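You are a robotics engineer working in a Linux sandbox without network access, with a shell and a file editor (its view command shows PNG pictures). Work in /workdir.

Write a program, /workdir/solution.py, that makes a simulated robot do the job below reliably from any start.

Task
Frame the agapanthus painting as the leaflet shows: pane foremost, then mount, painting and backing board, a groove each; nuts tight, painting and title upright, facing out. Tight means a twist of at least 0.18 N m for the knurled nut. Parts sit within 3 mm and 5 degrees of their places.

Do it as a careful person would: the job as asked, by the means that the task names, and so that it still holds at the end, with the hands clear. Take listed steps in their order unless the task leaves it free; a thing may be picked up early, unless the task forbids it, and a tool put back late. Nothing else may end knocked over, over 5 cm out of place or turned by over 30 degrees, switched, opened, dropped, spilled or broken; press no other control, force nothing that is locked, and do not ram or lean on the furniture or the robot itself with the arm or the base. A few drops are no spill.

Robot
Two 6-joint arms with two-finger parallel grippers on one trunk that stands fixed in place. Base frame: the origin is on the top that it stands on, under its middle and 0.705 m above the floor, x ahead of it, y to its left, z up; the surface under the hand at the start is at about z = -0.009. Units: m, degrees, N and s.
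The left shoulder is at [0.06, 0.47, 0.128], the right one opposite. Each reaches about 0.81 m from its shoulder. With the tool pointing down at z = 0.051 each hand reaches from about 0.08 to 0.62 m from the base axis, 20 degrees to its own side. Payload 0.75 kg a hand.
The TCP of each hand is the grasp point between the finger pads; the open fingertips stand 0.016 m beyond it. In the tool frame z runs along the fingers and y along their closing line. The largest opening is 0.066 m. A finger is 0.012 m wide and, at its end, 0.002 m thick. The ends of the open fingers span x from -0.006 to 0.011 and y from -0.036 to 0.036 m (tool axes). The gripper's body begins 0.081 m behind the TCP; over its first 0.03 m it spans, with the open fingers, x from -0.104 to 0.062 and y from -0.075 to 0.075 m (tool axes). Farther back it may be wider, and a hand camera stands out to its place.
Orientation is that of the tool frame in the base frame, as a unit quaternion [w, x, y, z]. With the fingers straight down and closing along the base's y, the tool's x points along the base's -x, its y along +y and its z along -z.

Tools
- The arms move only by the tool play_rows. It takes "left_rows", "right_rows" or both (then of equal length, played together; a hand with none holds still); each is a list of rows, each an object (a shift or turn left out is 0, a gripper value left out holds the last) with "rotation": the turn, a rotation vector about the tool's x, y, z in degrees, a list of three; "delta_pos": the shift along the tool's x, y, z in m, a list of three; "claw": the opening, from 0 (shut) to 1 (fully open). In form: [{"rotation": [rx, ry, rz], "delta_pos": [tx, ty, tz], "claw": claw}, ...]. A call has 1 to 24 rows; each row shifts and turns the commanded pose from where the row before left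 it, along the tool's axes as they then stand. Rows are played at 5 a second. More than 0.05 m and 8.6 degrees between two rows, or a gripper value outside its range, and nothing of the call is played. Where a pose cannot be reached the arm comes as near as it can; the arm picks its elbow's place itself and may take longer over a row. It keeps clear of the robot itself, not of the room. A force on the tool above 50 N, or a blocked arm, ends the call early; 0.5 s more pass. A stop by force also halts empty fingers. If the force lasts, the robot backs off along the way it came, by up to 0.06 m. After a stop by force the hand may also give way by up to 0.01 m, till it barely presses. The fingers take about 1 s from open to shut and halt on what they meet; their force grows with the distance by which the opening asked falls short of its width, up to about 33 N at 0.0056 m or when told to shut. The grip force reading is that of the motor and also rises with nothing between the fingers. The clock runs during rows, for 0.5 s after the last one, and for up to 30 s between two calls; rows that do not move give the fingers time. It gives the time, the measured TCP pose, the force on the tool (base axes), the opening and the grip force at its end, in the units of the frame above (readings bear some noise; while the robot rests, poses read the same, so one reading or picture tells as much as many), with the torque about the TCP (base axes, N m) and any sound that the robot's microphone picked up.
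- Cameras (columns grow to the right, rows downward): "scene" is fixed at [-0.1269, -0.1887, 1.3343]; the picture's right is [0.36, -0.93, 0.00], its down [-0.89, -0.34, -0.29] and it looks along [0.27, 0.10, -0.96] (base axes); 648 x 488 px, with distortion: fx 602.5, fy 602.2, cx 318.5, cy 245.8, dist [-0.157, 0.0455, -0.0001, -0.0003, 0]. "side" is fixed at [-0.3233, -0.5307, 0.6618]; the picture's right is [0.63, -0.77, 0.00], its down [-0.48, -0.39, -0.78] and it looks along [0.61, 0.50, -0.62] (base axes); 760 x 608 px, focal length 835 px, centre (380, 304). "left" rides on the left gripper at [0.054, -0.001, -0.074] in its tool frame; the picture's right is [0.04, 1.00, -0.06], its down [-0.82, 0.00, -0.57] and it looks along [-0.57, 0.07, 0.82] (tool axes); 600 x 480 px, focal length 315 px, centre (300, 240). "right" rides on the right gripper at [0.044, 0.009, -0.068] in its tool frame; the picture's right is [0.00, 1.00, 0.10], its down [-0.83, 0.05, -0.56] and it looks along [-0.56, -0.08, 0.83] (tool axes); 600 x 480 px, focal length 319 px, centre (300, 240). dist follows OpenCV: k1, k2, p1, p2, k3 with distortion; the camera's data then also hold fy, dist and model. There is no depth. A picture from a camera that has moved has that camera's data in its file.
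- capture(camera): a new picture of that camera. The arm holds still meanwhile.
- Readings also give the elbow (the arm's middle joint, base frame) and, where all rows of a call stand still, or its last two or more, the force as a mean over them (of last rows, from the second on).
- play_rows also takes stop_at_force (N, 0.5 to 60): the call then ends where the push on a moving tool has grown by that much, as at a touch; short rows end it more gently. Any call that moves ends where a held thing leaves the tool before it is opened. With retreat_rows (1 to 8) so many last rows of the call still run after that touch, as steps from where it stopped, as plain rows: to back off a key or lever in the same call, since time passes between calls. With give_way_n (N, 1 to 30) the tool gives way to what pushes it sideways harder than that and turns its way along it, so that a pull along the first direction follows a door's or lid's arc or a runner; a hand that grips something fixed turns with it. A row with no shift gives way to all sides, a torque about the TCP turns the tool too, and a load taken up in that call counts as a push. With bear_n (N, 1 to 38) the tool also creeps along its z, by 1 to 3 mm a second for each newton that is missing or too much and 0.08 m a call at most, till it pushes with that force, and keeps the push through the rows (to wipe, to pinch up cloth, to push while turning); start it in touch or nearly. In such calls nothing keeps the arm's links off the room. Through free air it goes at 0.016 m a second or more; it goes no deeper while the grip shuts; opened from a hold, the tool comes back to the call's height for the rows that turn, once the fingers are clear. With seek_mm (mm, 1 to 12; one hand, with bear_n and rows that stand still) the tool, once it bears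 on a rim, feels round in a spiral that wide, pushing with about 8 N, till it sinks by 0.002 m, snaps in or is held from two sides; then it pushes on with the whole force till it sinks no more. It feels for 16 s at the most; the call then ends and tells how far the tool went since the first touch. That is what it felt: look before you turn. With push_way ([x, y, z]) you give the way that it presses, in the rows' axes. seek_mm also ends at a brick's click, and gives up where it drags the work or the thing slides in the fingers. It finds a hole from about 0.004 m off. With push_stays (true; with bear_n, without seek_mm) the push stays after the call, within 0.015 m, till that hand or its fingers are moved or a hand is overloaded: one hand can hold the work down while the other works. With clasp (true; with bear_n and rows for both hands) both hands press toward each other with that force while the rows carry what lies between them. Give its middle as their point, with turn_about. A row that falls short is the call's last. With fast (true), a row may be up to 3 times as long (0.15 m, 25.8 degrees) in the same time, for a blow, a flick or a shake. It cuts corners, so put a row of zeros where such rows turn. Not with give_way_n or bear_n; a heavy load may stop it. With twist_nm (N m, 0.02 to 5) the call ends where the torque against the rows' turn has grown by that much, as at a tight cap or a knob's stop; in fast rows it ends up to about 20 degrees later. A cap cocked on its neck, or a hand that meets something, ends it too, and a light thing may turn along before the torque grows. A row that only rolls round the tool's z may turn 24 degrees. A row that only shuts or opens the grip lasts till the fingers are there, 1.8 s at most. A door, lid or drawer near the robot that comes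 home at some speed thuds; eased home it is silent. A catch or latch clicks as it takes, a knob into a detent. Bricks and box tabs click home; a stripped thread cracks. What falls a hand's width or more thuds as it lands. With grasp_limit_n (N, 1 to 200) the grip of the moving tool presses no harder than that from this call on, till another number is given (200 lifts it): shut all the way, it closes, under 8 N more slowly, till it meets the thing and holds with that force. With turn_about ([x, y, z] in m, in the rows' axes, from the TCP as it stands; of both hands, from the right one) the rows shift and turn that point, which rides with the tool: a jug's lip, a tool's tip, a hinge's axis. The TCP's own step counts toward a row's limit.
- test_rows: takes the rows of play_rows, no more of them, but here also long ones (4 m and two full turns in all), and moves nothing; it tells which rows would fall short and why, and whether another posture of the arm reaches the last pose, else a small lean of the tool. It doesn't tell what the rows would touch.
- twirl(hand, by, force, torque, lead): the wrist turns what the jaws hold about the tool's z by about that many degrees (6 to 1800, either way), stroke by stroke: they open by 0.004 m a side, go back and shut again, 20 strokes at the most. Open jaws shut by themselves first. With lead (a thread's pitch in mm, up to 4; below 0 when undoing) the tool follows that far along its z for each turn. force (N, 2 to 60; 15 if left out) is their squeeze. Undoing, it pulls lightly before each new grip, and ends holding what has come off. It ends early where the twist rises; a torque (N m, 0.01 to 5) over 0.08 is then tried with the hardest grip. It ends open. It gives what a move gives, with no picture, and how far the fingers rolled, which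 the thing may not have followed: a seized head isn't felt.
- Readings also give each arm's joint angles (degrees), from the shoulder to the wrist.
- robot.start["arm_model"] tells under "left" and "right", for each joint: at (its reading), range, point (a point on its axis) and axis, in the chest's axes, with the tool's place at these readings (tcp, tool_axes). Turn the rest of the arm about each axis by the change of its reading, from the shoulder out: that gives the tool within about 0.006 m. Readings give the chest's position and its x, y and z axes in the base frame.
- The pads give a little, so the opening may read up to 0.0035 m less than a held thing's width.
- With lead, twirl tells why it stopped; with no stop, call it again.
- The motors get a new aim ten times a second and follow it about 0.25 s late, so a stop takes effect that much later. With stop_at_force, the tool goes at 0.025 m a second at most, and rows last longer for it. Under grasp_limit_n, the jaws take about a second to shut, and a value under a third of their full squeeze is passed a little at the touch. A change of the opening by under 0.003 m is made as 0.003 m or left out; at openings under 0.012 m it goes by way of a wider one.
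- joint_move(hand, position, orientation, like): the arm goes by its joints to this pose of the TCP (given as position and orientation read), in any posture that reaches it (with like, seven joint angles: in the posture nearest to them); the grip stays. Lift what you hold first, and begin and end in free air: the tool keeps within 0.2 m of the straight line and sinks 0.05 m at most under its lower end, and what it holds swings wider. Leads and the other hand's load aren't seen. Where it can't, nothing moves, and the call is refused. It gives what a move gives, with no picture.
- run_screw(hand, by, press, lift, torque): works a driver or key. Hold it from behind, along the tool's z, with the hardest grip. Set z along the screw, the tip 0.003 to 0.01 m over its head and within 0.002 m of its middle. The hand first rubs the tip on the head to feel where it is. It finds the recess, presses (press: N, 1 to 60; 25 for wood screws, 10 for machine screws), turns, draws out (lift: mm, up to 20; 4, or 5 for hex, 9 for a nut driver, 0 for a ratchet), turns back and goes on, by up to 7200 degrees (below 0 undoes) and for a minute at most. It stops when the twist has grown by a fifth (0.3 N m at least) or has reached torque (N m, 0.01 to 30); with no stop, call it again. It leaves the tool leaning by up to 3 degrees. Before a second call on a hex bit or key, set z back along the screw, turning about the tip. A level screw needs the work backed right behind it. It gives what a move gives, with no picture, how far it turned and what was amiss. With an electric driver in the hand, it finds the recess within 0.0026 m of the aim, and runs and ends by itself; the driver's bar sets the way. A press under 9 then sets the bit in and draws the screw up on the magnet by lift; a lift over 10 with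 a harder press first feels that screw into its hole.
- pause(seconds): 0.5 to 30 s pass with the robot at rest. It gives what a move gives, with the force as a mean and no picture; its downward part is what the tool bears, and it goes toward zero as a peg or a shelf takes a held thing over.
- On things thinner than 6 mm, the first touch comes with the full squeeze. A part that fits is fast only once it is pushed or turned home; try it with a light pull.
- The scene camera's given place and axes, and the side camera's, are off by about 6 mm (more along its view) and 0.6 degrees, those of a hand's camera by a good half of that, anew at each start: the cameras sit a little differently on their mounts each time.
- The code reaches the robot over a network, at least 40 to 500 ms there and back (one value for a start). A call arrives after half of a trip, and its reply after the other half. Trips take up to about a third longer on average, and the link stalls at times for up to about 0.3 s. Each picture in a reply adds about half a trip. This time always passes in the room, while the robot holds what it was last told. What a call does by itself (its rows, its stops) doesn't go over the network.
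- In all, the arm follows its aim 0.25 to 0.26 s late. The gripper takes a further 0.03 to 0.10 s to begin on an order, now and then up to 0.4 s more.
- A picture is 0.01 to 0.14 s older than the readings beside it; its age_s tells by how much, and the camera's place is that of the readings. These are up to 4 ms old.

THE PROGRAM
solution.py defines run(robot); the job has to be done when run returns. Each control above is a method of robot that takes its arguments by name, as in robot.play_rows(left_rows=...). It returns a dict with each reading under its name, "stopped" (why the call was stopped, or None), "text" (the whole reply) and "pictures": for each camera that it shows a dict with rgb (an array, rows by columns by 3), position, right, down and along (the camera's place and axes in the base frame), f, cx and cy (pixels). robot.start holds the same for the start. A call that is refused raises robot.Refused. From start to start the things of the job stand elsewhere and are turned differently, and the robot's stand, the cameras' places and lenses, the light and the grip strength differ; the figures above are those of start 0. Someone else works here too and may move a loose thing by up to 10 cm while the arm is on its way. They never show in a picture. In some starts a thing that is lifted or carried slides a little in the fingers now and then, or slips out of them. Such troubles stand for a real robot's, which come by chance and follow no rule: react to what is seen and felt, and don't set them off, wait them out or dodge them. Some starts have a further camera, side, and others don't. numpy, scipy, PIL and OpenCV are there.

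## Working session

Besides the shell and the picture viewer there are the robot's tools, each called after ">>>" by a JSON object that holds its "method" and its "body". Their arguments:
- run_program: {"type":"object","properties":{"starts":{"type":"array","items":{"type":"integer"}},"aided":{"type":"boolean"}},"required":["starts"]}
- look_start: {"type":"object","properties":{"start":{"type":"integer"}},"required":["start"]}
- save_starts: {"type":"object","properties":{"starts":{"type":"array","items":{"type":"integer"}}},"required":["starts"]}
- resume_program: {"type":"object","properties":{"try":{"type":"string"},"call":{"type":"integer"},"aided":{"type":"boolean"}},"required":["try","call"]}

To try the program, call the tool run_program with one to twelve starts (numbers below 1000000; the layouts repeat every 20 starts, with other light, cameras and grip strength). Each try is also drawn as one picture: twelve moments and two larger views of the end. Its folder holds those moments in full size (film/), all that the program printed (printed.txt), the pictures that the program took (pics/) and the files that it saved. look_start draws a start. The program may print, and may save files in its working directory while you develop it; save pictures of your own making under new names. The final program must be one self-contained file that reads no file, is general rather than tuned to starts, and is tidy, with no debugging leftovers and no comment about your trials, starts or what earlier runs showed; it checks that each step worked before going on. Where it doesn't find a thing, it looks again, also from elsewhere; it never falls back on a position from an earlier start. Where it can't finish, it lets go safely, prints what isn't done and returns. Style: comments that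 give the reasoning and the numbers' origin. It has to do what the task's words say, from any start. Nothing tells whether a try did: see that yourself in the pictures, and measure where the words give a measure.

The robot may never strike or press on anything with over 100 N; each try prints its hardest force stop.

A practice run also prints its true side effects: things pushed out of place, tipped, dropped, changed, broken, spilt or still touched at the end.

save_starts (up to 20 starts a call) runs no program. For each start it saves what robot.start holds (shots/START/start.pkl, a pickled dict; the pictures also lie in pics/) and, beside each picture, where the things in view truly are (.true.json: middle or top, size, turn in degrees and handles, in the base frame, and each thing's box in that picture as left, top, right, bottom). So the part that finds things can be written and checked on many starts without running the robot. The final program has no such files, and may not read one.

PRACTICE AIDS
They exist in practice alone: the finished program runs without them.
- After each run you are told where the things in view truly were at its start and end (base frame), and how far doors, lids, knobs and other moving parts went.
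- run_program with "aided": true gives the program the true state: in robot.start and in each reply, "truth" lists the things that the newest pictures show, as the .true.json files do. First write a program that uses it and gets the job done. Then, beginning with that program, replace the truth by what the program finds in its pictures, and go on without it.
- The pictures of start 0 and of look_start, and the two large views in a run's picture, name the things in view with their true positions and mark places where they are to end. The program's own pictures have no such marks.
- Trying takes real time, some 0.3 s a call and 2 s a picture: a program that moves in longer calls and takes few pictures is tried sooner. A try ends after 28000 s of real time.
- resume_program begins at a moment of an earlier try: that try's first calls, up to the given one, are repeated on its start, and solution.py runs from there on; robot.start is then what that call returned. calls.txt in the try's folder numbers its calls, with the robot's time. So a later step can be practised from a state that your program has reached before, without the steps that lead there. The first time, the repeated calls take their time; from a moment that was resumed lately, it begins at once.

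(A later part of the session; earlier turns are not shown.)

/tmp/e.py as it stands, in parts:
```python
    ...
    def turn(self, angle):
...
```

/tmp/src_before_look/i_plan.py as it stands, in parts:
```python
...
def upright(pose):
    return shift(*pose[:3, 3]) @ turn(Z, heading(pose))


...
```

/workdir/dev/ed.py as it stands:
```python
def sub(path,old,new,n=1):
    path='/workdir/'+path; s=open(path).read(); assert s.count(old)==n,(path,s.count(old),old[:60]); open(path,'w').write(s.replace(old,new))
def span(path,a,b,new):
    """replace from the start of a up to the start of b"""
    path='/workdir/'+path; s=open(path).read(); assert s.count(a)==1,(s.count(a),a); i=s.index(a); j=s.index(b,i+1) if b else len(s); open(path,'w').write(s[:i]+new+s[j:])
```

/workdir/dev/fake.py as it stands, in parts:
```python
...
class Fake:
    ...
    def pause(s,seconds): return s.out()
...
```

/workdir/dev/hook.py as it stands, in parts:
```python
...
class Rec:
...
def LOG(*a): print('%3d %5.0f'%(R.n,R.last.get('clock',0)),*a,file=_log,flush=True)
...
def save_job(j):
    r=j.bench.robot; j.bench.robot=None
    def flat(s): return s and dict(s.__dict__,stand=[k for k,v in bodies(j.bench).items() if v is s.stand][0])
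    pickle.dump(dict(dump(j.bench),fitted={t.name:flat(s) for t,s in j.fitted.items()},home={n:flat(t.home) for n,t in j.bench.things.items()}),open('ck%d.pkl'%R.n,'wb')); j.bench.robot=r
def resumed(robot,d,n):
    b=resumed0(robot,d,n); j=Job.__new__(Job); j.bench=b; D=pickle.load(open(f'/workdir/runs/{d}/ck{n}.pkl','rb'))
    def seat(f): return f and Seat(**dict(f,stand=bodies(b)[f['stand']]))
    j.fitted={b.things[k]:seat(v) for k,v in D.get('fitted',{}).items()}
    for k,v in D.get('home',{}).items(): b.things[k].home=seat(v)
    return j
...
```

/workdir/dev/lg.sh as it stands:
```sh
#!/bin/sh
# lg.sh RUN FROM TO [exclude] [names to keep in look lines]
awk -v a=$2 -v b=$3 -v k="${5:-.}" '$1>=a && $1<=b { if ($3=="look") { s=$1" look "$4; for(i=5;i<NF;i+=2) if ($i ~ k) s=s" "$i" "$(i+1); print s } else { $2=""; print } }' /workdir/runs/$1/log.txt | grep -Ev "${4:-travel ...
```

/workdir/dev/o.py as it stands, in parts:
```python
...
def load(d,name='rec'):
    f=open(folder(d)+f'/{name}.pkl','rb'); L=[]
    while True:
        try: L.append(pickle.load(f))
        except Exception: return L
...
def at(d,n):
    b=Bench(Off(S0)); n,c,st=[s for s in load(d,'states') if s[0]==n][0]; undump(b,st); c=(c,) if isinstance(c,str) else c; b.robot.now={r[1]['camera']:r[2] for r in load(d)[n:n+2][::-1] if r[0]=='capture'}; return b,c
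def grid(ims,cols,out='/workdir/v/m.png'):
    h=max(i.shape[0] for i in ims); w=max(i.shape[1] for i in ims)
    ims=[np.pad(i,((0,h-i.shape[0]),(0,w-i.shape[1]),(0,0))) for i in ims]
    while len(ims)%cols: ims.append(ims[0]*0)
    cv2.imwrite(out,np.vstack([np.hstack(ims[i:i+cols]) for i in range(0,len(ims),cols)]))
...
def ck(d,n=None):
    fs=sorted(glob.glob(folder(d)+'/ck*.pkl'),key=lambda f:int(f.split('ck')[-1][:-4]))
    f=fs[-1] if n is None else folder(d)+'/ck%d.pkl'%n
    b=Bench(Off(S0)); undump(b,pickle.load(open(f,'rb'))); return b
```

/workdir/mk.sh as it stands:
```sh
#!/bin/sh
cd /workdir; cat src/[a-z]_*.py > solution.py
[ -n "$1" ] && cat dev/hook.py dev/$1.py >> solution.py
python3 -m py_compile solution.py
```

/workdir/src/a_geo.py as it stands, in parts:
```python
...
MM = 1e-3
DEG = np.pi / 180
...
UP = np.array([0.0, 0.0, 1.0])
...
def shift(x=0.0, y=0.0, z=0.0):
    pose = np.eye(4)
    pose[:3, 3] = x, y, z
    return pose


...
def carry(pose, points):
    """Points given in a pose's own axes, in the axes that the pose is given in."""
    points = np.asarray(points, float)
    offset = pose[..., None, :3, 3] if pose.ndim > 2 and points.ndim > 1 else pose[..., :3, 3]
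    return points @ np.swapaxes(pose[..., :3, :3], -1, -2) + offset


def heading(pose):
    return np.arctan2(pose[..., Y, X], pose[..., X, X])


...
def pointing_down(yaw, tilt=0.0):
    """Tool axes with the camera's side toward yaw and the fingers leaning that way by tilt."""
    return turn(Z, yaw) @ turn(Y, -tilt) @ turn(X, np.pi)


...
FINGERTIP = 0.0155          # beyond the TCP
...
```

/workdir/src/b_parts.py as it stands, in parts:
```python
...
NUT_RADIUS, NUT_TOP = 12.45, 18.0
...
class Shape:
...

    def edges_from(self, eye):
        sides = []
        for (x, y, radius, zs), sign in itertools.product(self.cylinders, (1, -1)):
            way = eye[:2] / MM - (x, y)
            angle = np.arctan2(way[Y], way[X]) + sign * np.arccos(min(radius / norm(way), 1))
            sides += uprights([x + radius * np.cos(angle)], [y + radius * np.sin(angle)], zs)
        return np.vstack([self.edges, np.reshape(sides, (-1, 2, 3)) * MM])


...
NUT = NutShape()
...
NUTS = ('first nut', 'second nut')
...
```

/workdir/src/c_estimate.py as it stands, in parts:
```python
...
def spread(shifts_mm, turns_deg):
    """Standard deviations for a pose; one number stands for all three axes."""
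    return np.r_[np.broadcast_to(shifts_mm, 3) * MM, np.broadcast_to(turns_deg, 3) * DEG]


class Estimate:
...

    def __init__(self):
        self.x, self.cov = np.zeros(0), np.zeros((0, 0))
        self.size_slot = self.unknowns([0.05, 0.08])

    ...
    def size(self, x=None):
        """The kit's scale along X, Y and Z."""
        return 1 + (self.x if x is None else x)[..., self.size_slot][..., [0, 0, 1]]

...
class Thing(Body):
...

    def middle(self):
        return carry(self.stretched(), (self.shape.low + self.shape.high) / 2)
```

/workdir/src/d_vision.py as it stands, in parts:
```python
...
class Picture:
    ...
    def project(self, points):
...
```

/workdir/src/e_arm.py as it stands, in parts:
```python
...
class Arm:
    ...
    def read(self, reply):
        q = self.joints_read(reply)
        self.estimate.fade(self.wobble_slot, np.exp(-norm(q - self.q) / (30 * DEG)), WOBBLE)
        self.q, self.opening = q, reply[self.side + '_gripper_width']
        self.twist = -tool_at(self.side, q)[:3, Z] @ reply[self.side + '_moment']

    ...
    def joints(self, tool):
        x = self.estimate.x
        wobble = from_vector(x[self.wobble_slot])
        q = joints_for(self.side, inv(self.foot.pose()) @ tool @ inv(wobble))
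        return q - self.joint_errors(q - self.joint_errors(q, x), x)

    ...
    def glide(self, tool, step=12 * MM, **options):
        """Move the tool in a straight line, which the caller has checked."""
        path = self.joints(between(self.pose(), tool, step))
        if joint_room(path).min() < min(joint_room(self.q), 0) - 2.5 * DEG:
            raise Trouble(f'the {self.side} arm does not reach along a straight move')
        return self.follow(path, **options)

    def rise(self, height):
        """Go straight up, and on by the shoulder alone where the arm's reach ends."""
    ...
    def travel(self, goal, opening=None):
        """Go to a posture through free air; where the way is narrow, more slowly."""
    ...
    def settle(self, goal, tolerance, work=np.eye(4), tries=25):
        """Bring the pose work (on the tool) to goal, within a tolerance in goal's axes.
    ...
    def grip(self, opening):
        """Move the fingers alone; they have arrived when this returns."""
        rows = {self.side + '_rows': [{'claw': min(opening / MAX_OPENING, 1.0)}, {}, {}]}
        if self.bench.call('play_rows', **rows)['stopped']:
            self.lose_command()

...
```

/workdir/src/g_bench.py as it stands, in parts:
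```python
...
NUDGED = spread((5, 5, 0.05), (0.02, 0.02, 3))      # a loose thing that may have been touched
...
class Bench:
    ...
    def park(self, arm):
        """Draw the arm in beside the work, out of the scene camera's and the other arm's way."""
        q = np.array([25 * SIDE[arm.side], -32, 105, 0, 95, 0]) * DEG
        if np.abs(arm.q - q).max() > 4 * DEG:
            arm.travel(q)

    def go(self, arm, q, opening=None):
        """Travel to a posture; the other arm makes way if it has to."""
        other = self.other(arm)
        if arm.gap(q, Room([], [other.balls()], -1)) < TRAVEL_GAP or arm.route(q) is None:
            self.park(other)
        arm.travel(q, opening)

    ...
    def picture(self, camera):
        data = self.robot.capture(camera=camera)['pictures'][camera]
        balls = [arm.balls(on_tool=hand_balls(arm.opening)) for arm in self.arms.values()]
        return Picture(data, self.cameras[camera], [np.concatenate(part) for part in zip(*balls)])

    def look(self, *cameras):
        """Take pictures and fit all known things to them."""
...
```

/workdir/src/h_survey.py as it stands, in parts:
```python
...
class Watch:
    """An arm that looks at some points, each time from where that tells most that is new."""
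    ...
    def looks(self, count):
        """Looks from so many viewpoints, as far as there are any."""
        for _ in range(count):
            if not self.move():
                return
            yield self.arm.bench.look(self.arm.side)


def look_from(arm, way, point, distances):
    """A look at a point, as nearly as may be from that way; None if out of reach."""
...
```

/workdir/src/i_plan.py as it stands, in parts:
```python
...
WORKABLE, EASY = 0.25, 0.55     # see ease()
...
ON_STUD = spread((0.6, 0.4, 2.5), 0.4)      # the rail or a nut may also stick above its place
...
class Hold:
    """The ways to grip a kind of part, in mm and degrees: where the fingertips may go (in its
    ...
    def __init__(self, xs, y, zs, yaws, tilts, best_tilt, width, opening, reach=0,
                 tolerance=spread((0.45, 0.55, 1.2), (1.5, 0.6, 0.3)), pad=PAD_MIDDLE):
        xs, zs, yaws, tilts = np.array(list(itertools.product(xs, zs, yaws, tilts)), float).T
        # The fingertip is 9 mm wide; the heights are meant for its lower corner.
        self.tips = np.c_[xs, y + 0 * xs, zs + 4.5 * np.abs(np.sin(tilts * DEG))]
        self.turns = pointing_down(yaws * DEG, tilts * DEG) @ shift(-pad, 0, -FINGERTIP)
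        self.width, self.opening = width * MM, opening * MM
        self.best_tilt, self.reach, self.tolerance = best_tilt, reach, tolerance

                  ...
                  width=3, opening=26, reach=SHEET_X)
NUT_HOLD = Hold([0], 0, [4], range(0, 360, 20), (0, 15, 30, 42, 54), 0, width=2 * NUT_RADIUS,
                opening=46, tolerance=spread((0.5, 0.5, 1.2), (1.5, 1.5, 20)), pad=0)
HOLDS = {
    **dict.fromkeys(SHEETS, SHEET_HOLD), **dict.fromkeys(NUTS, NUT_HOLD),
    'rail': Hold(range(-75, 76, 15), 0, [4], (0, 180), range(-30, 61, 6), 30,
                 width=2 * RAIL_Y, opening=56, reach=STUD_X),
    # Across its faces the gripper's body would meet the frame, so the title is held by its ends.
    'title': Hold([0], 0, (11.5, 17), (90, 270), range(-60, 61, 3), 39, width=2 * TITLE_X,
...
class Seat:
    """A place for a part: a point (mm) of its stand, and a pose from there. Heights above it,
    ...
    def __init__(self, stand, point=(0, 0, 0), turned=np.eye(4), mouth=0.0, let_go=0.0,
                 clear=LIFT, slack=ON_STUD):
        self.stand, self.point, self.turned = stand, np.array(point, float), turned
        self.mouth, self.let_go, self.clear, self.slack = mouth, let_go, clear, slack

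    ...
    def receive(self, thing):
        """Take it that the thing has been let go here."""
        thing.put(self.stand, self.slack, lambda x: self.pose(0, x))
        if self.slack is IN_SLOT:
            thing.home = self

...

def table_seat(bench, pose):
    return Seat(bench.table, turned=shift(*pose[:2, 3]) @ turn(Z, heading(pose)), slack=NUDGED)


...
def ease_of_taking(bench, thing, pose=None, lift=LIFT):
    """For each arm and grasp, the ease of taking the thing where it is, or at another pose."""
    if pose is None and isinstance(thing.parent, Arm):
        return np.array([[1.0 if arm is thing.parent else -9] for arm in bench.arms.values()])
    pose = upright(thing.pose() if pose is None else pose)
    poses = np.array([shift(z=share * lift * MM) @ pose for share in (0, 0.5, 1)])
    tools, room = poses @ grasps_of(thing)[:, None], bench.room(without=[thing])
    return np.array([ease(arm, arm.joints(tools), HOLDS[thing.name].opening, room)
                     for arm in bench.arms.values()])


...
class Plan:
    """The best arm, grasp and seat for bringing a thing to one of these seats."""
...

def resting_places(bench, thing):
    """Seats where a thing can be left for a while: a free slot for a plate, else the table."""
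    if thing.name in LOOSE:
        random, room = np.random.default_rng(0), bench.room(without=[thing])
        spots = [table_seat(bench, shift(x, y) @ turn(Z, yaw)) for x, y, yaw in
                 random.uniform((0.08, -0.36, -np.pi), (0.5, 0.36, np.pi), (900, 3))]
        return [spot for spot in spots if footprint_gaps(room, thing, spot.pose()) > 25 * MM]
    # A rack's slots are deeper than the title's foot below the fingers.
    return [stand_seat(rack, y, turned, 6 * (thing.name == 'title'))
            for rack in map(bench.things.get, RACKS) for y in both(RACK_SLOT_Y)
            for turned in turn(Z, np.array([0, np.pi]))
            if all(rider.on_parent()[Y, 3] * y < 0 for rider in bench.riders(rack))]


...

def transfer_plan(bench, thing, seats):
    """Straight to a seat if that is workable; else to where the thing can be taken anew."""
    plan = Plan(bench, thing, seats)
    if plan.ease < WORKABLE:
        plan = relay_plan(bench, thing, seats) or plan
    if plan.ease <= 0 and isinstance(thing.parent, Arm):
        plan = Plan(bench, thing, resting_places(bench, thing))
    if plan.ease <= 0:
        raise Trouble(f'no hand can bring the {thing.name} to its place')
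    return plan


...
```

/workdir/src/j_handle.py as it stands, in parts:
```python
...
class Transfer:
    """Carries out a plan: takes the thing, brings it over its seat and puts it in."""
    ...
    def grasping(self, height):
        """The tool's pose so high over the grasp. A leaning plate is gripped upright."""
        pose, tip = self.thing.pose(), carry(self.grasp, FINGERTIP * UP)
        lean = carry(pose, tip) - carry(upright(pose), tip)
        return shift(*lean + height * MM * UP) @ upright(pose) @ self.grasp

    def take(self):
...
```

>>> {"method": "resume_program", "body": {"try": "033_start152", "call": 233, "aided": true}}

```text
start 152: the program ran to its end; ended at 575 s after 55 calls; force stops 0; side effects: none; picture: runs/034_start152/film.png
truly, at the start (base frame, m): standing frame middle [0.342, 0.033, 0.065], turned -92.0 degrees; acrylic pane middle [0.247, 0.237, 0.044], turned -96.0 degrees; blue window mount middle [0.206, -0.18, 0.044], turned -96.0 degrees; agapanthus painting middle [0.332, 0.228, 0.044], turned -96.0 degrees; backing board middle [0.291, -0.189, 0.044], turned -96.0 degrees; top rail middle [0.099, 0.155, 0.0], turned 69.0 degrees; title plate middle [0.149, -0.175, 0.007], turned -96.0 degrees; knurled nut middle [0.145, -0.046, 0.0], turned -85.0 degrees; knurled nut middle [0.216, 0.081, 0.0], turned -100.0 degrees; framing leaflet middle [0.507, -0.097, 0.105], turned -86.0 degrees
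truly, at the end (base frame, m): standing frame middle [0.342, 0.034, 0.065], turned -92.0 degrees; acrylic pane middle [0.335, 0.034, 0.069], turned -92.0 degrees; blue window mount middle [0.342, 0.033, 0.069], turned -92.0 degrees; agapanthus painting middle [0.348, 0.034, 0.069], turned -92.0 degrees; backing board middle [0.354, 0.033, 0.069], turned -92.0 degrees; top rail middle [0.345, 0.033, 0.12], turned 88.0 degrees; title plate middle [0.149, -0.175, 0.007], turned -96.0 degrees; knurled nut middle [0.286, 0.052, 0.0], turned -116.0 degrees; knurled nut middle [0.216, 0.081, 0.0], turned -100.0 degrees; framing leaflet middle [0.507, -0.097, 0.105], turned -86.0 degrees
stuck [0.3 0.1 0. ]
```

```bash
cd /workdir && grep NUT runs/034_start152/log.txt | cut -c1-60; cat > dev/t_drop.py <<'E'

def run(robot):
    j=resumed(robot,'033_start152',233); b=j.bench; a=b.arms['right']; rnd=np.random.default_rng(5)
    for x in b.arms.values(): b.park(x)
    b.look('scene')
    t=min((b.things[n] for n in NUTS),key=lambda t:t.middle()[Y]); o=[b.things[n] for n in NUTS if b.things[n] is not t][0]
    def truth(): return max((x for x in R.truth if 'nut' in x['name']),key=lambda x:norm(x['centre']-o.middle()))
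    off=t.middle()-truth()['centre']; t.parent=None; z0=b.table.pose()[Z,3]; c=truth()['centre']+off; home=c.copy(); yaw=90*DEG
    for turn_,h in ((51,11),(39,12),(40,11.5),(50,9),(-80,12.5)):
      try:
        def pose(c,h,tilt): return shift(*c[:2],z0+h*MM)@pointing_down(yaw,tilt*DEG)@shift(-.002,0,-FINGERTIP+.004)
        P=pose(c,(c[2]-z0)/MM,8-turn_/2); Q=pose(home+[0,.02,0],h+.5,8+turn_/2)
        b.go(a,a.joints(shift(z=.045)@P),.046); a.glide(P); a.settle(P,spread(1,1.5)); a.grip(0); a.rise(.045)
        a.travel(a.joints(shift(z=.03)@Q)); a.glide(shift(z=.003)@Q); a.settle(Q,spread(1,1.5)); a.grip(.046); a.rise(.045); R.pause(seconds=1); b.park(a); b.look('scene'); T=truth(); c=T['centre']+off; LOG('NUT',T['centre'],T['yaw'],T['tilt'],c.tolist()); print(T['centre'],T['yaw'],T['tilt'])
        list(Watch(a,[c+.012*UP],(.11,.18)).looks(3))
        look_from(a,UP,c,(.11,.16))
      except Trouble as e: print(e)
E
./mk.sh t_drop
```

```text
 21   496 NUT [0.171, 0.061, 0.0] 99.0 0 [np.float64(0.17238
 44   548 NUT [0.286, 0.052, 0.0] -116.0 0 [np.float64(0.287
```

>>> {"method": "resume_program", "body": {"try": "033_start152", "call": 233, "aided": true}}

```text
start 152: the program ran to its end; ended at 715 s after 129 calls; force stops 2, the hardest at 69 N; side effects: frame title is still touched; picture: runs/035_start152/film.png
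truly, at the start (base frame, m): standing frame middle [0.342, 0.033, 0.065], turned -92.0 degrees; acrylic pane middle [0.247, 0.237, 0.044], turned -96.0 degrees; blue window mount middle [0.206, -0.18, 0.044], turned -96.0 degrees; agapanthus painting middle [0.332, 0.228, 0.044], turned -96.0 degrees; backing board middle [0.291, -0.189, 0.044], turned -96.0 degrees; top rail middle [0.099, 0.155, 0.0], turned 69.0 degrees; title plate middle [0.149, -0.175, 0.007], turned -96.0 degrees; knurled nut middle [0.145, -0.046, 0.0], turned -85.0 degrees; knurled nut middle [0.216, 0.081, 0.0], turned -100.0 degrees; framing leaflet middle [0.507, -0.097, 0.105], turned -86.0 degrees
truly, at the end (base frame, m): standing frame middle [0.342, 0.034, 0.065], turned -92.0 degrees; acrylic pane middle [0.335, 0.034, 0.069], turned -92.0 degrees; blue window mount middle [0.342, 0.033, 0.069], turned -92.0 degrees; agapanthus painting middle [0.348, 0.034, 0.069], turned -92.0 degrees; top rail middle [0.345, 0.033, 0.12], turned 88.0 degrees; title plate middle [0.149, -0.173, 0.006], turned -96.0 degrees; knurled nut middle [0.141, -0.022, 0.0], turned -76.0 degrees; knurled nut middle [0.216, 0.081, 0.0], turned -100.0 degrees; framing leaflet middle [0.507, -0.097, 0.105], turned -86.0 degrees
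[0.143, -0.02, 0.0] -81.0 0
[0.142, -0.02, 0.0] -78.0 0
[0.146, -0.017, 0.0] -82.0 0
[0.141, -0.022, 0.0] -76.0 0
the right arm was stopped while aiming: stopped in row 6 (right hand): the force on the tool passed its limit at 50 N (the readings are from after the stop); the commanded pose is now the measured one
```

```bash
cd /workdir && python3 - <<'E'
exec(open('/workdir/dev/ed.py').read())
sub('src/b_parts.py','''    def __init__(self):
        rims =''','''    # Dropped, it may also come to rest on its collar's edge, on its side or on its head:
    # for each such tilt, the height of its middle.
    RESTS = {0: NUT_TOP / 2, 51: 11.0, 90: 11.8, 180: NUT_TOP / 2}

    def __init__(self):
        rims =''')
sub('src/b_parts.py','''    def edges_from(self, eye):
        edges = super()''','''    def resting(self, tilt, size):
        """Its pose on the table, from the point below its middle."""
        scale = size[Z] + (size[X] - size[Z]) * np.sin(tilt * DEG)
        return (shift(z=self.RESTS[tilt] * scale * MM) @ turn(Y, tilt * DEG)
                @ shift(z=-NUT_TOP / 2 * size[Z] * MM))

    def edges_from(self, eye):
        edges = super()''')
sub('src/i_plan.py','''        self.tips = np.c_[xs, y + 0 * xs, zs + 4.5 * np.abs(np.sin(tilts * DEG))]
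''','''        zs += 4.5 * np.abs(np.sin(tilts * DEG))
        self.tips = np.c_[xs, y + 0 * xs, np.where(np.abs(tilts) < 90, zs, NUT_TOP - zs)]
''')
sub('src/i_plan.py','''NUT_HOLD = Hold([0], 0, [4], range(0, 360, 20), (0, 15, 30, 42, 54), 0, width=2 * NUT_RADIUS,
                opening=46, tolerance''','''# A nut that lies on its head is gripped from its underside.
NUT_HOLD = Hold([0], 0, [4], range(0, 360, 20), (0, 15, 30, 42, 54, -40, 140, -135), 0,
                width=2 * NUT_RADIUS, opening=46,
                tolerance''')
sub('src/i_plan.py','''def table_seat(bench, pose):
    return Seat(bench.table, turned=shift(*pose[:2, 3]) @ turn(Z, heading(pose)), slack=NUDGED)
''','''def table_seat(bench, pose, resting=np.eye(4)):
    turned = shift(*pose[:2, 3]) @ turn(Z, heading(pose)) @ resting
    return Seat(bench.table, turned=turned, slack=NUDGED, pivot=inv(resting))
''')
sub('src/i_plan.py','''slack=ON_STUD):
        self.stand, self.point, self.turned = stand, np.array(point, float), turned
''','''slack=ON_STUD, pivot=np.eye(4)):
        self.stand, self.point, self.turned, self.pivot = stand, np.array(point), turned, pivot
''')
sub('src/i_plan.py',"lambda x: self.pose(0, x))","lambda x: self.pose(0, x), self.pivot)")
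sub('src/i_plan.py',"def resting_places(bench, thing):","def resting_places(bench, thing, resting=np.eye(4)):")
sub('src/i_plan.py',"shift(x, y) @ turn(Z, yaw)) for","shift(x, y) @ turn(Z, yaw), resting) for")
sub('src/i_plan.py',"    pose = upright(thing.pose() if pose is None else pose)\n","    pose = thing.unleant() if pose is None else pose\n")
sub('src/j_handle.py','''        pose, tip = self.thing.pose(), carry(self.grasp, FINGERTIP * UP)
        lean = carry(pose, tip) - carry(upright(pose), tip)
        return shift(*lean + height * MM * UP) @ upright(pose) @ self.grasp
''','''        pose, tip = self.thing.unleant(), carry(self.grasp, FINGERTIP * UP)
        lean = carry(self.thing.pose(), tip) - carry(pose, tip)
        return shift(*lean + height * MM * UP) @ pose @ self.grasp
''')
sub('src/c_estimate.py','''    def middle(self):''','''    def unleant(self):
        """Its pose without the few degrees that it may lean in a slot; a nut may lie any way."""
        return self.pose() if self.shape is NUT else upright(self.pose())

    def middle(self):''')
E
cat > dev/t_drop.py <<'E'

def run(robot):
    j=resumed(robot,'033_start152',233); b=j.bench
    for x in b.arms.values(): b.park(x)
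    b.look('scene'); NUT.RESTS[62]=11.5
    t=min((b.things[n] for n in NUTS),key=lambda t:t.middle()[Y])
    def truth(): return min((x for x in R.truth if 'nut' in x['name']),key=lambda x:norm(x['centre']-t.middle()))
    for tilt in (90,180,90,62,0):
      try:
        p=Plan(b,t,resting_places(b,t,NUT.resting(tilt,b.estimate.size()))[:25]); a=p.arm
        try: Transfer(p).run()
        except Trouble as e:
            print(e)
            if t.parent is None: p.seat.receive(t)
        for x in b.arms.values(): b.park(x)
        b.look('scene'); T=truth(); LOG('NUT',T['centre'],T['yaw'],T['tilt']); print(tilt,T['centre'],T['yaw'],T['tilt'],t.middle()/MM); save_job(j)
        list(Watch(a,[t.middle()+.018*UP],(.11,.18)).looks(3))
        look_from(a,UP,t.middle(),(.11,.16)); b.park(a)
      except Trouble as e: print(e)
E
./mk.sh t_drop
```

```text
(no output)
```

>>> {"method": "resume_program", "body": {"try": "033_start152", "call": 233, "aided": true}}

```text
start 152: the program ran to its end; ended at 860 s after 171 calls; force stops 1, the hardest at 55 N; side effects: none; picture: runs/036_start152/film.png
truly, at the start (base frame, m): standing frame middle [0.342, 0.033, 0.065], turned -92.0 degrees; acrylic pane middle [0.247, 0.237, 0.044], turned -96.0 degrees; blue window mount middle [0.206, -0.18, 0.044], turned -96.0 degrees; agapanthus painting middle [0.332, 0.228, 0.044], turned -96.0 degrees; backing board middle [0.291, -0.189, 0.044], turned -96.0 degrees; top rail middle [0.099, 0.155, 0.0], turned 69.0 degrees; title plate middle [0.149, -0.175, 0.007], turned -96.0 degrees; knurled nut middle [0.145, -0.046, 0.0], turned -85.0 degrees; knurled nut middle [0.216, 0.081, 0.0], turned -100.0 degrees; framing leaflet middle [0.507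, -0.097, 0.105], turned -86.0 degrees
truly, at the end (base frame, m): standing frame middle [0.342, 0.034, 0.065], turned -92.0 degrees; acrylic pane middle [0.335, 0.034, 0.069], turned -92.0 degrees; blue window mount middle [0.342, 0.033, 0.069], turned -92.0 degrees; agapanthus painting middle [0.348, 0.034, 0.069], turned -92.0 degrees; top rail middle [0.345, 0.033, 0.12], turned 88.0 degrees; title plate middle [0.149, -0.175, 0.007], turned -96.0 degrees; knurled nut middle [0.085, 0.226, 0.0], turned 91.0 degrees; knurled nut middle [0.216, 0.081, 0.0], turned -100.0 degrees
the left arm finds no clear way
90 [0.258, 0.565, 0.293] -61.0 27 [259.5 566.  294.8]
the second nut sits too far askew in the fingers
180 [0.259, 0.566, 0.295] -57.0 27 [260.8 565.9 295.7]
the left arm finds no clear way
90 [0.258, 0.566, 0.295] -53.0 27 [261.  567.3 295.7]
the left arm was stopped on its way: stopped in row 21 (left hand): the force on the tool passed its limit at 55 N (the readings are from after the stop); the commanded pose is now the measured one
62 [0.258, 0.567, 0.295] -52.0 27 [261.1 567.9 295.4]
0 [0.085, 0.226, 0.0] 91.0 0 [ 86.8 226.2   1.3]
```

```bash
cd /workdir && sh dev/lg.sh 036_start152 0 171 "look|settle|nod" | grep -E "PLAN|TROUBLE|STOP|measure|take" | cut -c1-150; grep -B2 -A1 STOP runs/036_start152/log.txt | cut -c1-100
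```

```text
7 __init__ PLAN second nut left ease -0.01 tilt 15 RELAY (233 -52 22) (0)
18 take w 22.9 (11)
19 travel l [-94 61 81 103 97 38] TROUBLE the left arm finds no clear way
39 __init__ PLAN second nut left ease -2.31 tilt 15 RELAY (450 225 -120) (0)
59 measure [-275.4 103.6 -245.2 -275.4 103.6 -245.2] d 4.40 in [-0.4 0 -0.5 0 0.3 0] (11)
84 __init__ PLAN second nut left ease -0.21 tilt 19 RELAY (233 -52 22) (0)
85 travel l [-93 63 80 105 100 38] TROUBLE the left arm finds no clear way
102 __init__ PLAN second nut left ease -0.06 tilt 20 RELAY (110 -7 88) (0)
106 STOP in row 21 (left hand): the force on the tool passed its limit at 55 N (the readings are from after the stop)
106 travel l [-77 28 139 -168 69 -3] TROUBLE the left arm was stopped on its way: stopped in row 21 (left hand): the force on the tool passed its limi
126 __init__ PLAN second nut left ease 1.00 tilt 20 RELAY (87 226 149) (0)
137 measure [-0.4 0.9 41.5 -0.4 0.9 41.5] d 2.67 in [-0.2 0 0.2 0 0.1 0] (2)
142 measure [0.3 0.5 2.3 0.3 0.5 2.3] d 2.67 in [-0.3 0 0.4 0 0.6 0] (2)
102   703 __init__ PLAN second nut left ease -0.06 tilt 20 RELAY (110 -7 88) ->  (0 calls 0.0s)
103   703 look s fram 89 rrck 99 lrck 99 firs 99 hold 99 rail 90 moun 56
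106   715 STOP play_rows stopped in row 21 (left hand): the force on the tool passed its limit at 55
106   715 travel l [ -77   28  139 -168   69   -3] TROUBLE the left arm was stopped on its way: stop
```

```bash
cd /workdir && python3 - <<'E'
exec(open('/workdir/dev/ed.py').read())
span('src/b_parts.py','''    # Dropped, it may also''','''    def __init__(self):
        rims''','')
span('src/b_parts.py','''    def resting(self''','''    def edges_from(self, eye):
        edges = super''','''    def resting(self, tilt, size):
        """Its pose, tilted so on the table, from the point below its middle."""
        heights, middle = np.array(self.HEIGHTS) * size[Z] * MM, NUT_TOP / 2 * size[Z] * MM
        depths = (middle - heights) * np.cos(tilt) + np.array(self.RADII) * MM * np.sin(tilt)
        return shift(z=depths.max()) @ turn(Y, tilt) @ shift(z=-middle)

''')
sub('src/i_plan.py',"54, -40, 140, -135)","54, -54, 147, -147)")
E
cat > dev/t_drop.py <<'E'

def run(robot):
    j=resumed(robot,'033_start152',233); b=j.bench
    for x in b.arms.values(): b.park(x)
    b.look('scene')
    t=min((b.things[n] for n in NUTS),key=lambda t:t.middle()[Y])
    def truth(): return min((x for x in R.truth if 'nut' in x['name']),key=lambda x:norm(x['centre']-t.middle()))
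    off=t.middle()-truth()['centre']
    for tilt in (70,156,114,24,56):
      try:
        p=Plan(b,t,resting_places(b,t,NUT.resting(tilt*DEG,b.estimate.size()))[:25]); a=p.arm
        if p.ease<.2: print('ease',p.ease); break
        try: Transfer(p).run()
        except Trouble as e: print(e)
        p.seat.receive(t)
        for x in b.arms.values(): b.park(x)
        b.look('scene'); T=truth(); LOG('NUT',T['centre'],T['yaw'],T['tilt']); print(tilt,T['centre'],T['yaw'],T['tilt'],(t.middle()-off)/MM)
        table_seat(b,shift(*T['centre']+off)@turn(Z,heading(p.seat.pose()@p.seat.pivot)),NUT.resting(T['tilt']*DEG,b.estimate.size())).receive(t); save_job(j)
        list(Watch(a,[t.middle()+.018*UP],(.11,.18)).looks(3))
        look_from(a,UP,t.middle(),(.11,.16)); b.park(a)
      except Trouble as e: print(e)
E
./mk.sh t_drop
```

```text
(no output)
```

>>> {"method": "resume_program", "body": {"try": "033_start152", "call": 233, "aided": true}}

```text
start 152: the program ran to its end; ended at 461 s after 7 calls; force stops 0; side effects: none; picture: runs/037_start152/film.png
truly, at the start (base frame, m): standing frame middle [0.342, 0.033, 0.065], turned -92.0 degrees; acrylic pane middle [0.247, 0.237, 0.044], turned -96.0 degrees; blue window mount middle [0.206, -0.18, 0.044], turned -96.0 degrees; agapanthus painting middle [0.332, 0.228, 0.044], turned -96.0 degrees; backing board middle [0.291, -0.189, 0.044], turned -96.0 degrees; top rail middle [0.099, 0.155, 0.0], turned 69.0 degrees; title plate middle [0.149, -0.175, 0.007], turned -96.0 degrees; knurled nut middle [0.145, -0.046, 0.0], turned -85.0 degrees; knurled nut middle [0.216, 0.081, 0.0], turned -100.0 degrees; framing leaflet middle [0.507, -0.097, 0.105], turned -86.0 degrees
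truly, at the end (base frame, m): standing frame middle [0.342, 0.034, 0.065], turned -92.0 degrees; acrylic pane middle [0.335, 0.034, 0.069], turned -92.0 degrees; blue window mount middle [0.342, 0.033, 0.069], turned -92.0 degrees; agapanthus painting middle [0.348, 0.034, 0.069], turned -92.0 degrees; top rail middle [0.345, 0.033, 0.12], turned 88.0 degrees; title plate middle [0.149, -0.175, 0.007], turned -96.0 degrees; knurled nut middle [0.145, -0.046, 0.0], turned -85.0 degrees; knurled nut middle [0.216, 0.081, 0.0], turned -100.0 degrees
ease -0.03587389923677882
```

```bash
cd /workdir && python3 - <<'E'
exec(open('/workdir/dev/ed.py').read())
sub('src/i_plan.py',"def resting_places(bench, thing, resting=np.eye(4)):","def resting_places(bench, thing):")
sub('src/i_plan.py',"shift(x, y) @ turn(Z, yaw), resting) for","shift(x, y) @ turn(Z, yaw)) for")
sub('src/i_plan.py','''def transfer_plan(bench''','''def tilting_plan(bench, nut, tilt):
    """The plan that sets a nut down on the table with this tilt."""
    rests = NUT.resting(tilt, bench.estimate.size()) @ turn(Z, np.arange(0, 360, 20) * DEG)
    plans = []
    for spot in resting_places(bench, nut)[:40]:
        plans.append(Plan(bench, nut, [table_seat(bench, spot.pose(), rest) for rest in rests]))
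        if plans[-1].ease > EASY:
            break
    return max(plans, key=lambda plan: plan.ease)


def transfer_plan(bench''')
sub('dev/t_drop.py',"Plan(b,t,resting_places(b,t,NUT.resting(tilt*DEG,b.estimate.size()))[:25])","tilting_plan(b,t,tilt*DEG)")
E
./mk.sh t_drop; cat > /tmp/a.py <<'E'
exec(open('/workdir/dev/o.py').read())
b=ck('033_start152',233); t=min((b.things[n] for n in NUTS),key=lambda t:t.middle()[Y])
for tilt,rest in ((70,90),(156,180),(114,90),(24,0),(56,51),(0,0)):
    t0=time.time(); p=tilting_plan(b,t,tilt*DEG); print(tilt,p.arm.side,p.ease,p.seat.pose()[:2,3],time.time()-t0)
    table_seat(b,p.seat.pose()@p.seat.pivot,NUT.resting(rest*DEG,b.estimate.size())).receive(t)
E
OMP_NUM_THREADS=1 python3 /tmp/a.py
```

```text
70 left 0.9995173208394987 [0.09 0.22] 0.5656328201293945
156 left 0.05927515944970513 [0.09 0.22] 6.744759798049927
114 left 1.0 [0.09 0.22] 0.5418272018432617
24 left 0.8809671081311006 [0.09 0.22] 0.5510413646697998
56 left 0.9856711783891091 [0.09 0.22] 0.5639965534210205
0 left 1.0 [0.09 0.23] 0.5879485607147217
```

```bash
cd /workdir && python3 - <<'E'
exec(open('/workdir/dev/ed.py').read())
sub('dev/t_drop.py',"    off=t.middle()","    HOLDS[t.name]=Hold([0],0,[4],range(0,360,20),(0,15,30,42,54,-54,147,-147,123,-123),0,width=2*NUT_RADIUS,opening=46,tolerance=NUT_HOLD.tolerance,pad=0)\n    off=t.middle()")
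E
./mk.sh t_drop
```

```text
(no output)
```

>>> {"method": "resume_program", "body": {"try": "033_start152", "call": 233, "aided": true}}

```text
start 152: the program crashed; ended at 780 s after 162 calls; force stops 0; side effects: none; picture: runs/038_start152/film.png
truly, at the start (base frame, m): standing frame middle [0.342, 0.033, 0.065], turned -92.0 degrees; acrylic pane middle [0.247, 0.237, 0.044], turned -96.0 degrees; blue window mount middle [0.206, -0.18, 0.044], turned -96.0 degrees; agapanthus painting middle [0.332, 0.228, 0.044], turned -96.0 degrees; backing board middle [0.291, -0.189, 0.044], turned -96.0 degrees; top rail middle [0.099, 0.155, 0.0], turned 69.0 degrees; title plate middle [0.149, -0.175, 0.007], turned -96.0 degrees; knurled nut middle [0.145, -0.046, 0.0], turned -85.0 degrees; knurled nut middle [0.216, 0.081, 0.0], turned -100.0 degrees; framing leaflet middle [0.507, -0.097, 0.105], turned -86.0 degrees
truly, at the end (base frame, m): 
70 [0.085, 0.227, 0.003] -124.0 90 [ 85.6 225.    4.8]
156 [0.083, 0.225, 0.0] -49.0 180 [ 83.3 223.6   2.4]
Traceback (most recent call last):
  File "solution.py", line 2508, in run
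    b.look('scene'); T=truth(); LOG('NUT',T['centre'],T['yaw'],T['tilt']); print(tilt,T['centre'],T['yaw'],T['tilt'],(t.middle()-off)/MM)
                       ~~~~~^^
  File "solution.py", line 2497, in truth
    def truth(): return min((x for x in R.truth if 'nut' in x['name']),key=lambda x:norm(x['centre']-t.middle()))
                        ~~~^^^^^^^^^^^^^^^^^^^^^^^^^^^^^^^^^^^^^^^^^^^^^^^^^^^^^^^^^^^^^^^^^^^^^^^^^^^^^^^^^^^^^^
ValueError: min() iterable argument is empty
```

```bash
cd /workdir && sh dev/lg.sh 038_start152 0 171 "settle|nod|travel" "seco" | cut -c1-110 | awk '$1>100' ; cat > /tmp/a.py <<'E'
exec(open('/workdir/dev/o.py').read())
d='038_start152'; ims=[]; L=load(d)
for n,c in looks(d):
    if n>30 and c[0]!='scene':
        b,c=at(d,n); p=b.picture(c[0]); t=b.things['second nut']; s=carry(inv(p.camera.pose()),t.middle()); u=p.project(s)
        T=[x for x in L[n][2]['truth'] if 'nut' in x['name'] and norm(x['centre']-t.middle())<.06]
        if (u>0).all() and (u<p.extent).all():
            k=int(16/s[2]); im=cv2.getRectSubPix(p.rgb[:,:,::-1].copy(),(k,k),tuple(u)); im=cv2.resize(im,(200,200),interpolation=cv2.INTER_CUBIC); cv2.putText(im,'%d %s'%(n,T and T[0]['tilt']),(5,16),0,.5,(0,0,255),1); ims.append(im)
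grid(ims,7)
E
OMP_NUM_THREADS=1 python3 /tmp/a.py
```

```text
101 look l seco 99
104 look l seco 99
107 look l seco 84
110 look l seco 99
112 __init__ PLAN second nut left ease 1.00 tilt -33 RELAY (93 222 -73) (0)
117 look l seco 99
119 look l seco 99
123 take w 22.4 (11)
124 look s
131 look lr
136 look lr seco 78
136 measure [-33.7 13.4 -17.2 -33.7 13.4 -17.2] d 1.51 in [0 0.1 0.1 -0.2 -0.4 0] (7)
144 look lr seco 99
144 measure [-2.5 0.8 -1.5 -2.5 0.8 -1.5] d 1.51 in [0.1 0 -0.7 -0.7 -2 0] (2)
151 look lr seco 49
154 look r seco 71
154 release [-4.2 -2.5 6.9 -1.2 0.4 -0.6] (7)
162 look s seco 84
```

View /workdir/v/m.png

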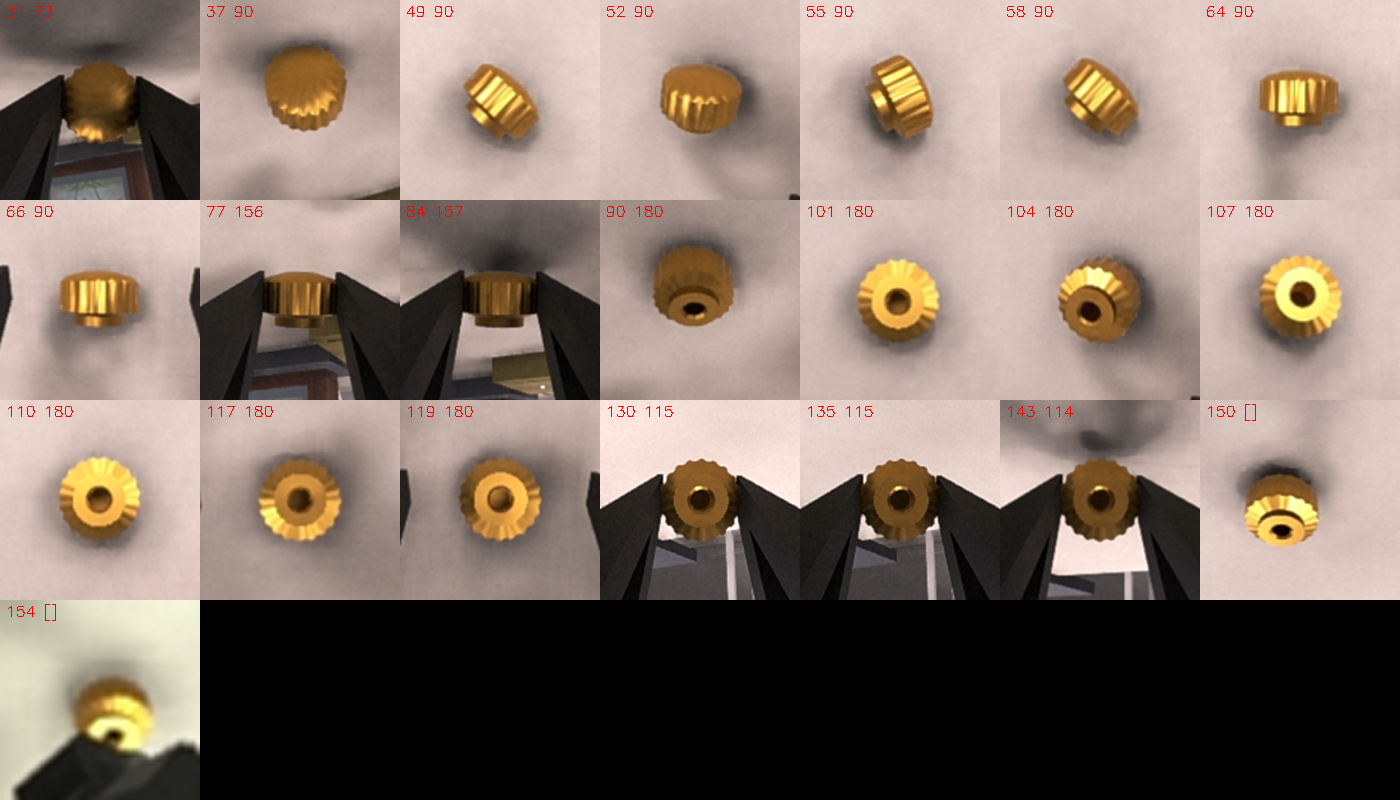

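```bash
cd /workdir && wc -l src/*.py && cat mk.sh && ls dev runs | head -100
```

```text
   186 src/a_geo.py
   158 src/b_parts.py
   142 src/c_estimate.py
   312 src/d_vision.py
   341 src/e_arm.py
    92 src/f_find.py
   226 src/g_bench.py
   141 src/h_survey.py
   299 src/i_plan.py
   377 src/j_handle.py
   103 src/k_job.py
  2377 total
#!/bin/sh
cd /workdir; cat src/[a-z]_*.py > solution.py
[ -n "$1" ] && cat dev/hook.py dev/$1.py >> solution.py
python3 -m py_compile solution.py
dev:
cams0.pkl
crop.py
ed.py
exp1.py
exp2.py
exp3.py
exp4.py
exp5.py
fake.py
fit0.pkl
fit1.pkl
fit16.pkl
fit7.pkl
fitb0.pkl
fitb1.pkl
fitb16.pkl
fitb7.pkl
g.py
hook.py
id1.py
id2.py
id3.py
id4.py
id5.py
ident.py
inh.py
jl.py
judge.py
kin0.py
lag.py
lay.py
lg.sh
mont.py
mv0.py
o.py
o1
o2
off.py
plan_all.py
pm.py
reach.py
rec.py
sum.sh
t0.py
t1.py
t2.py
t3.py
t_all.py
t_drag.py
t_drop.py
t_job.py
t_leaf.py
t_nut.py
t_park.py
t_rest.py
t_slow.py
t_survey.py
t_x.py
tn.py
tr.py
turns.py
world.py

runs:
002_start0
003_start0
003_start1
004_start0
005_start0
006_start0
006_start1
006_start16
006_start7
007_start9
008_start21
008_start22
008_start24
008_start25
008_start26
008_start27
008_start31
008_start33
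008_start35
008_start36
008_start37
008_start39
009_start20
009_start22
009_start24
009_start25
009_start28
009_start39
010_start29
011_start29
012_start29
013_start29
013_start32
013_start34
014_start29
```

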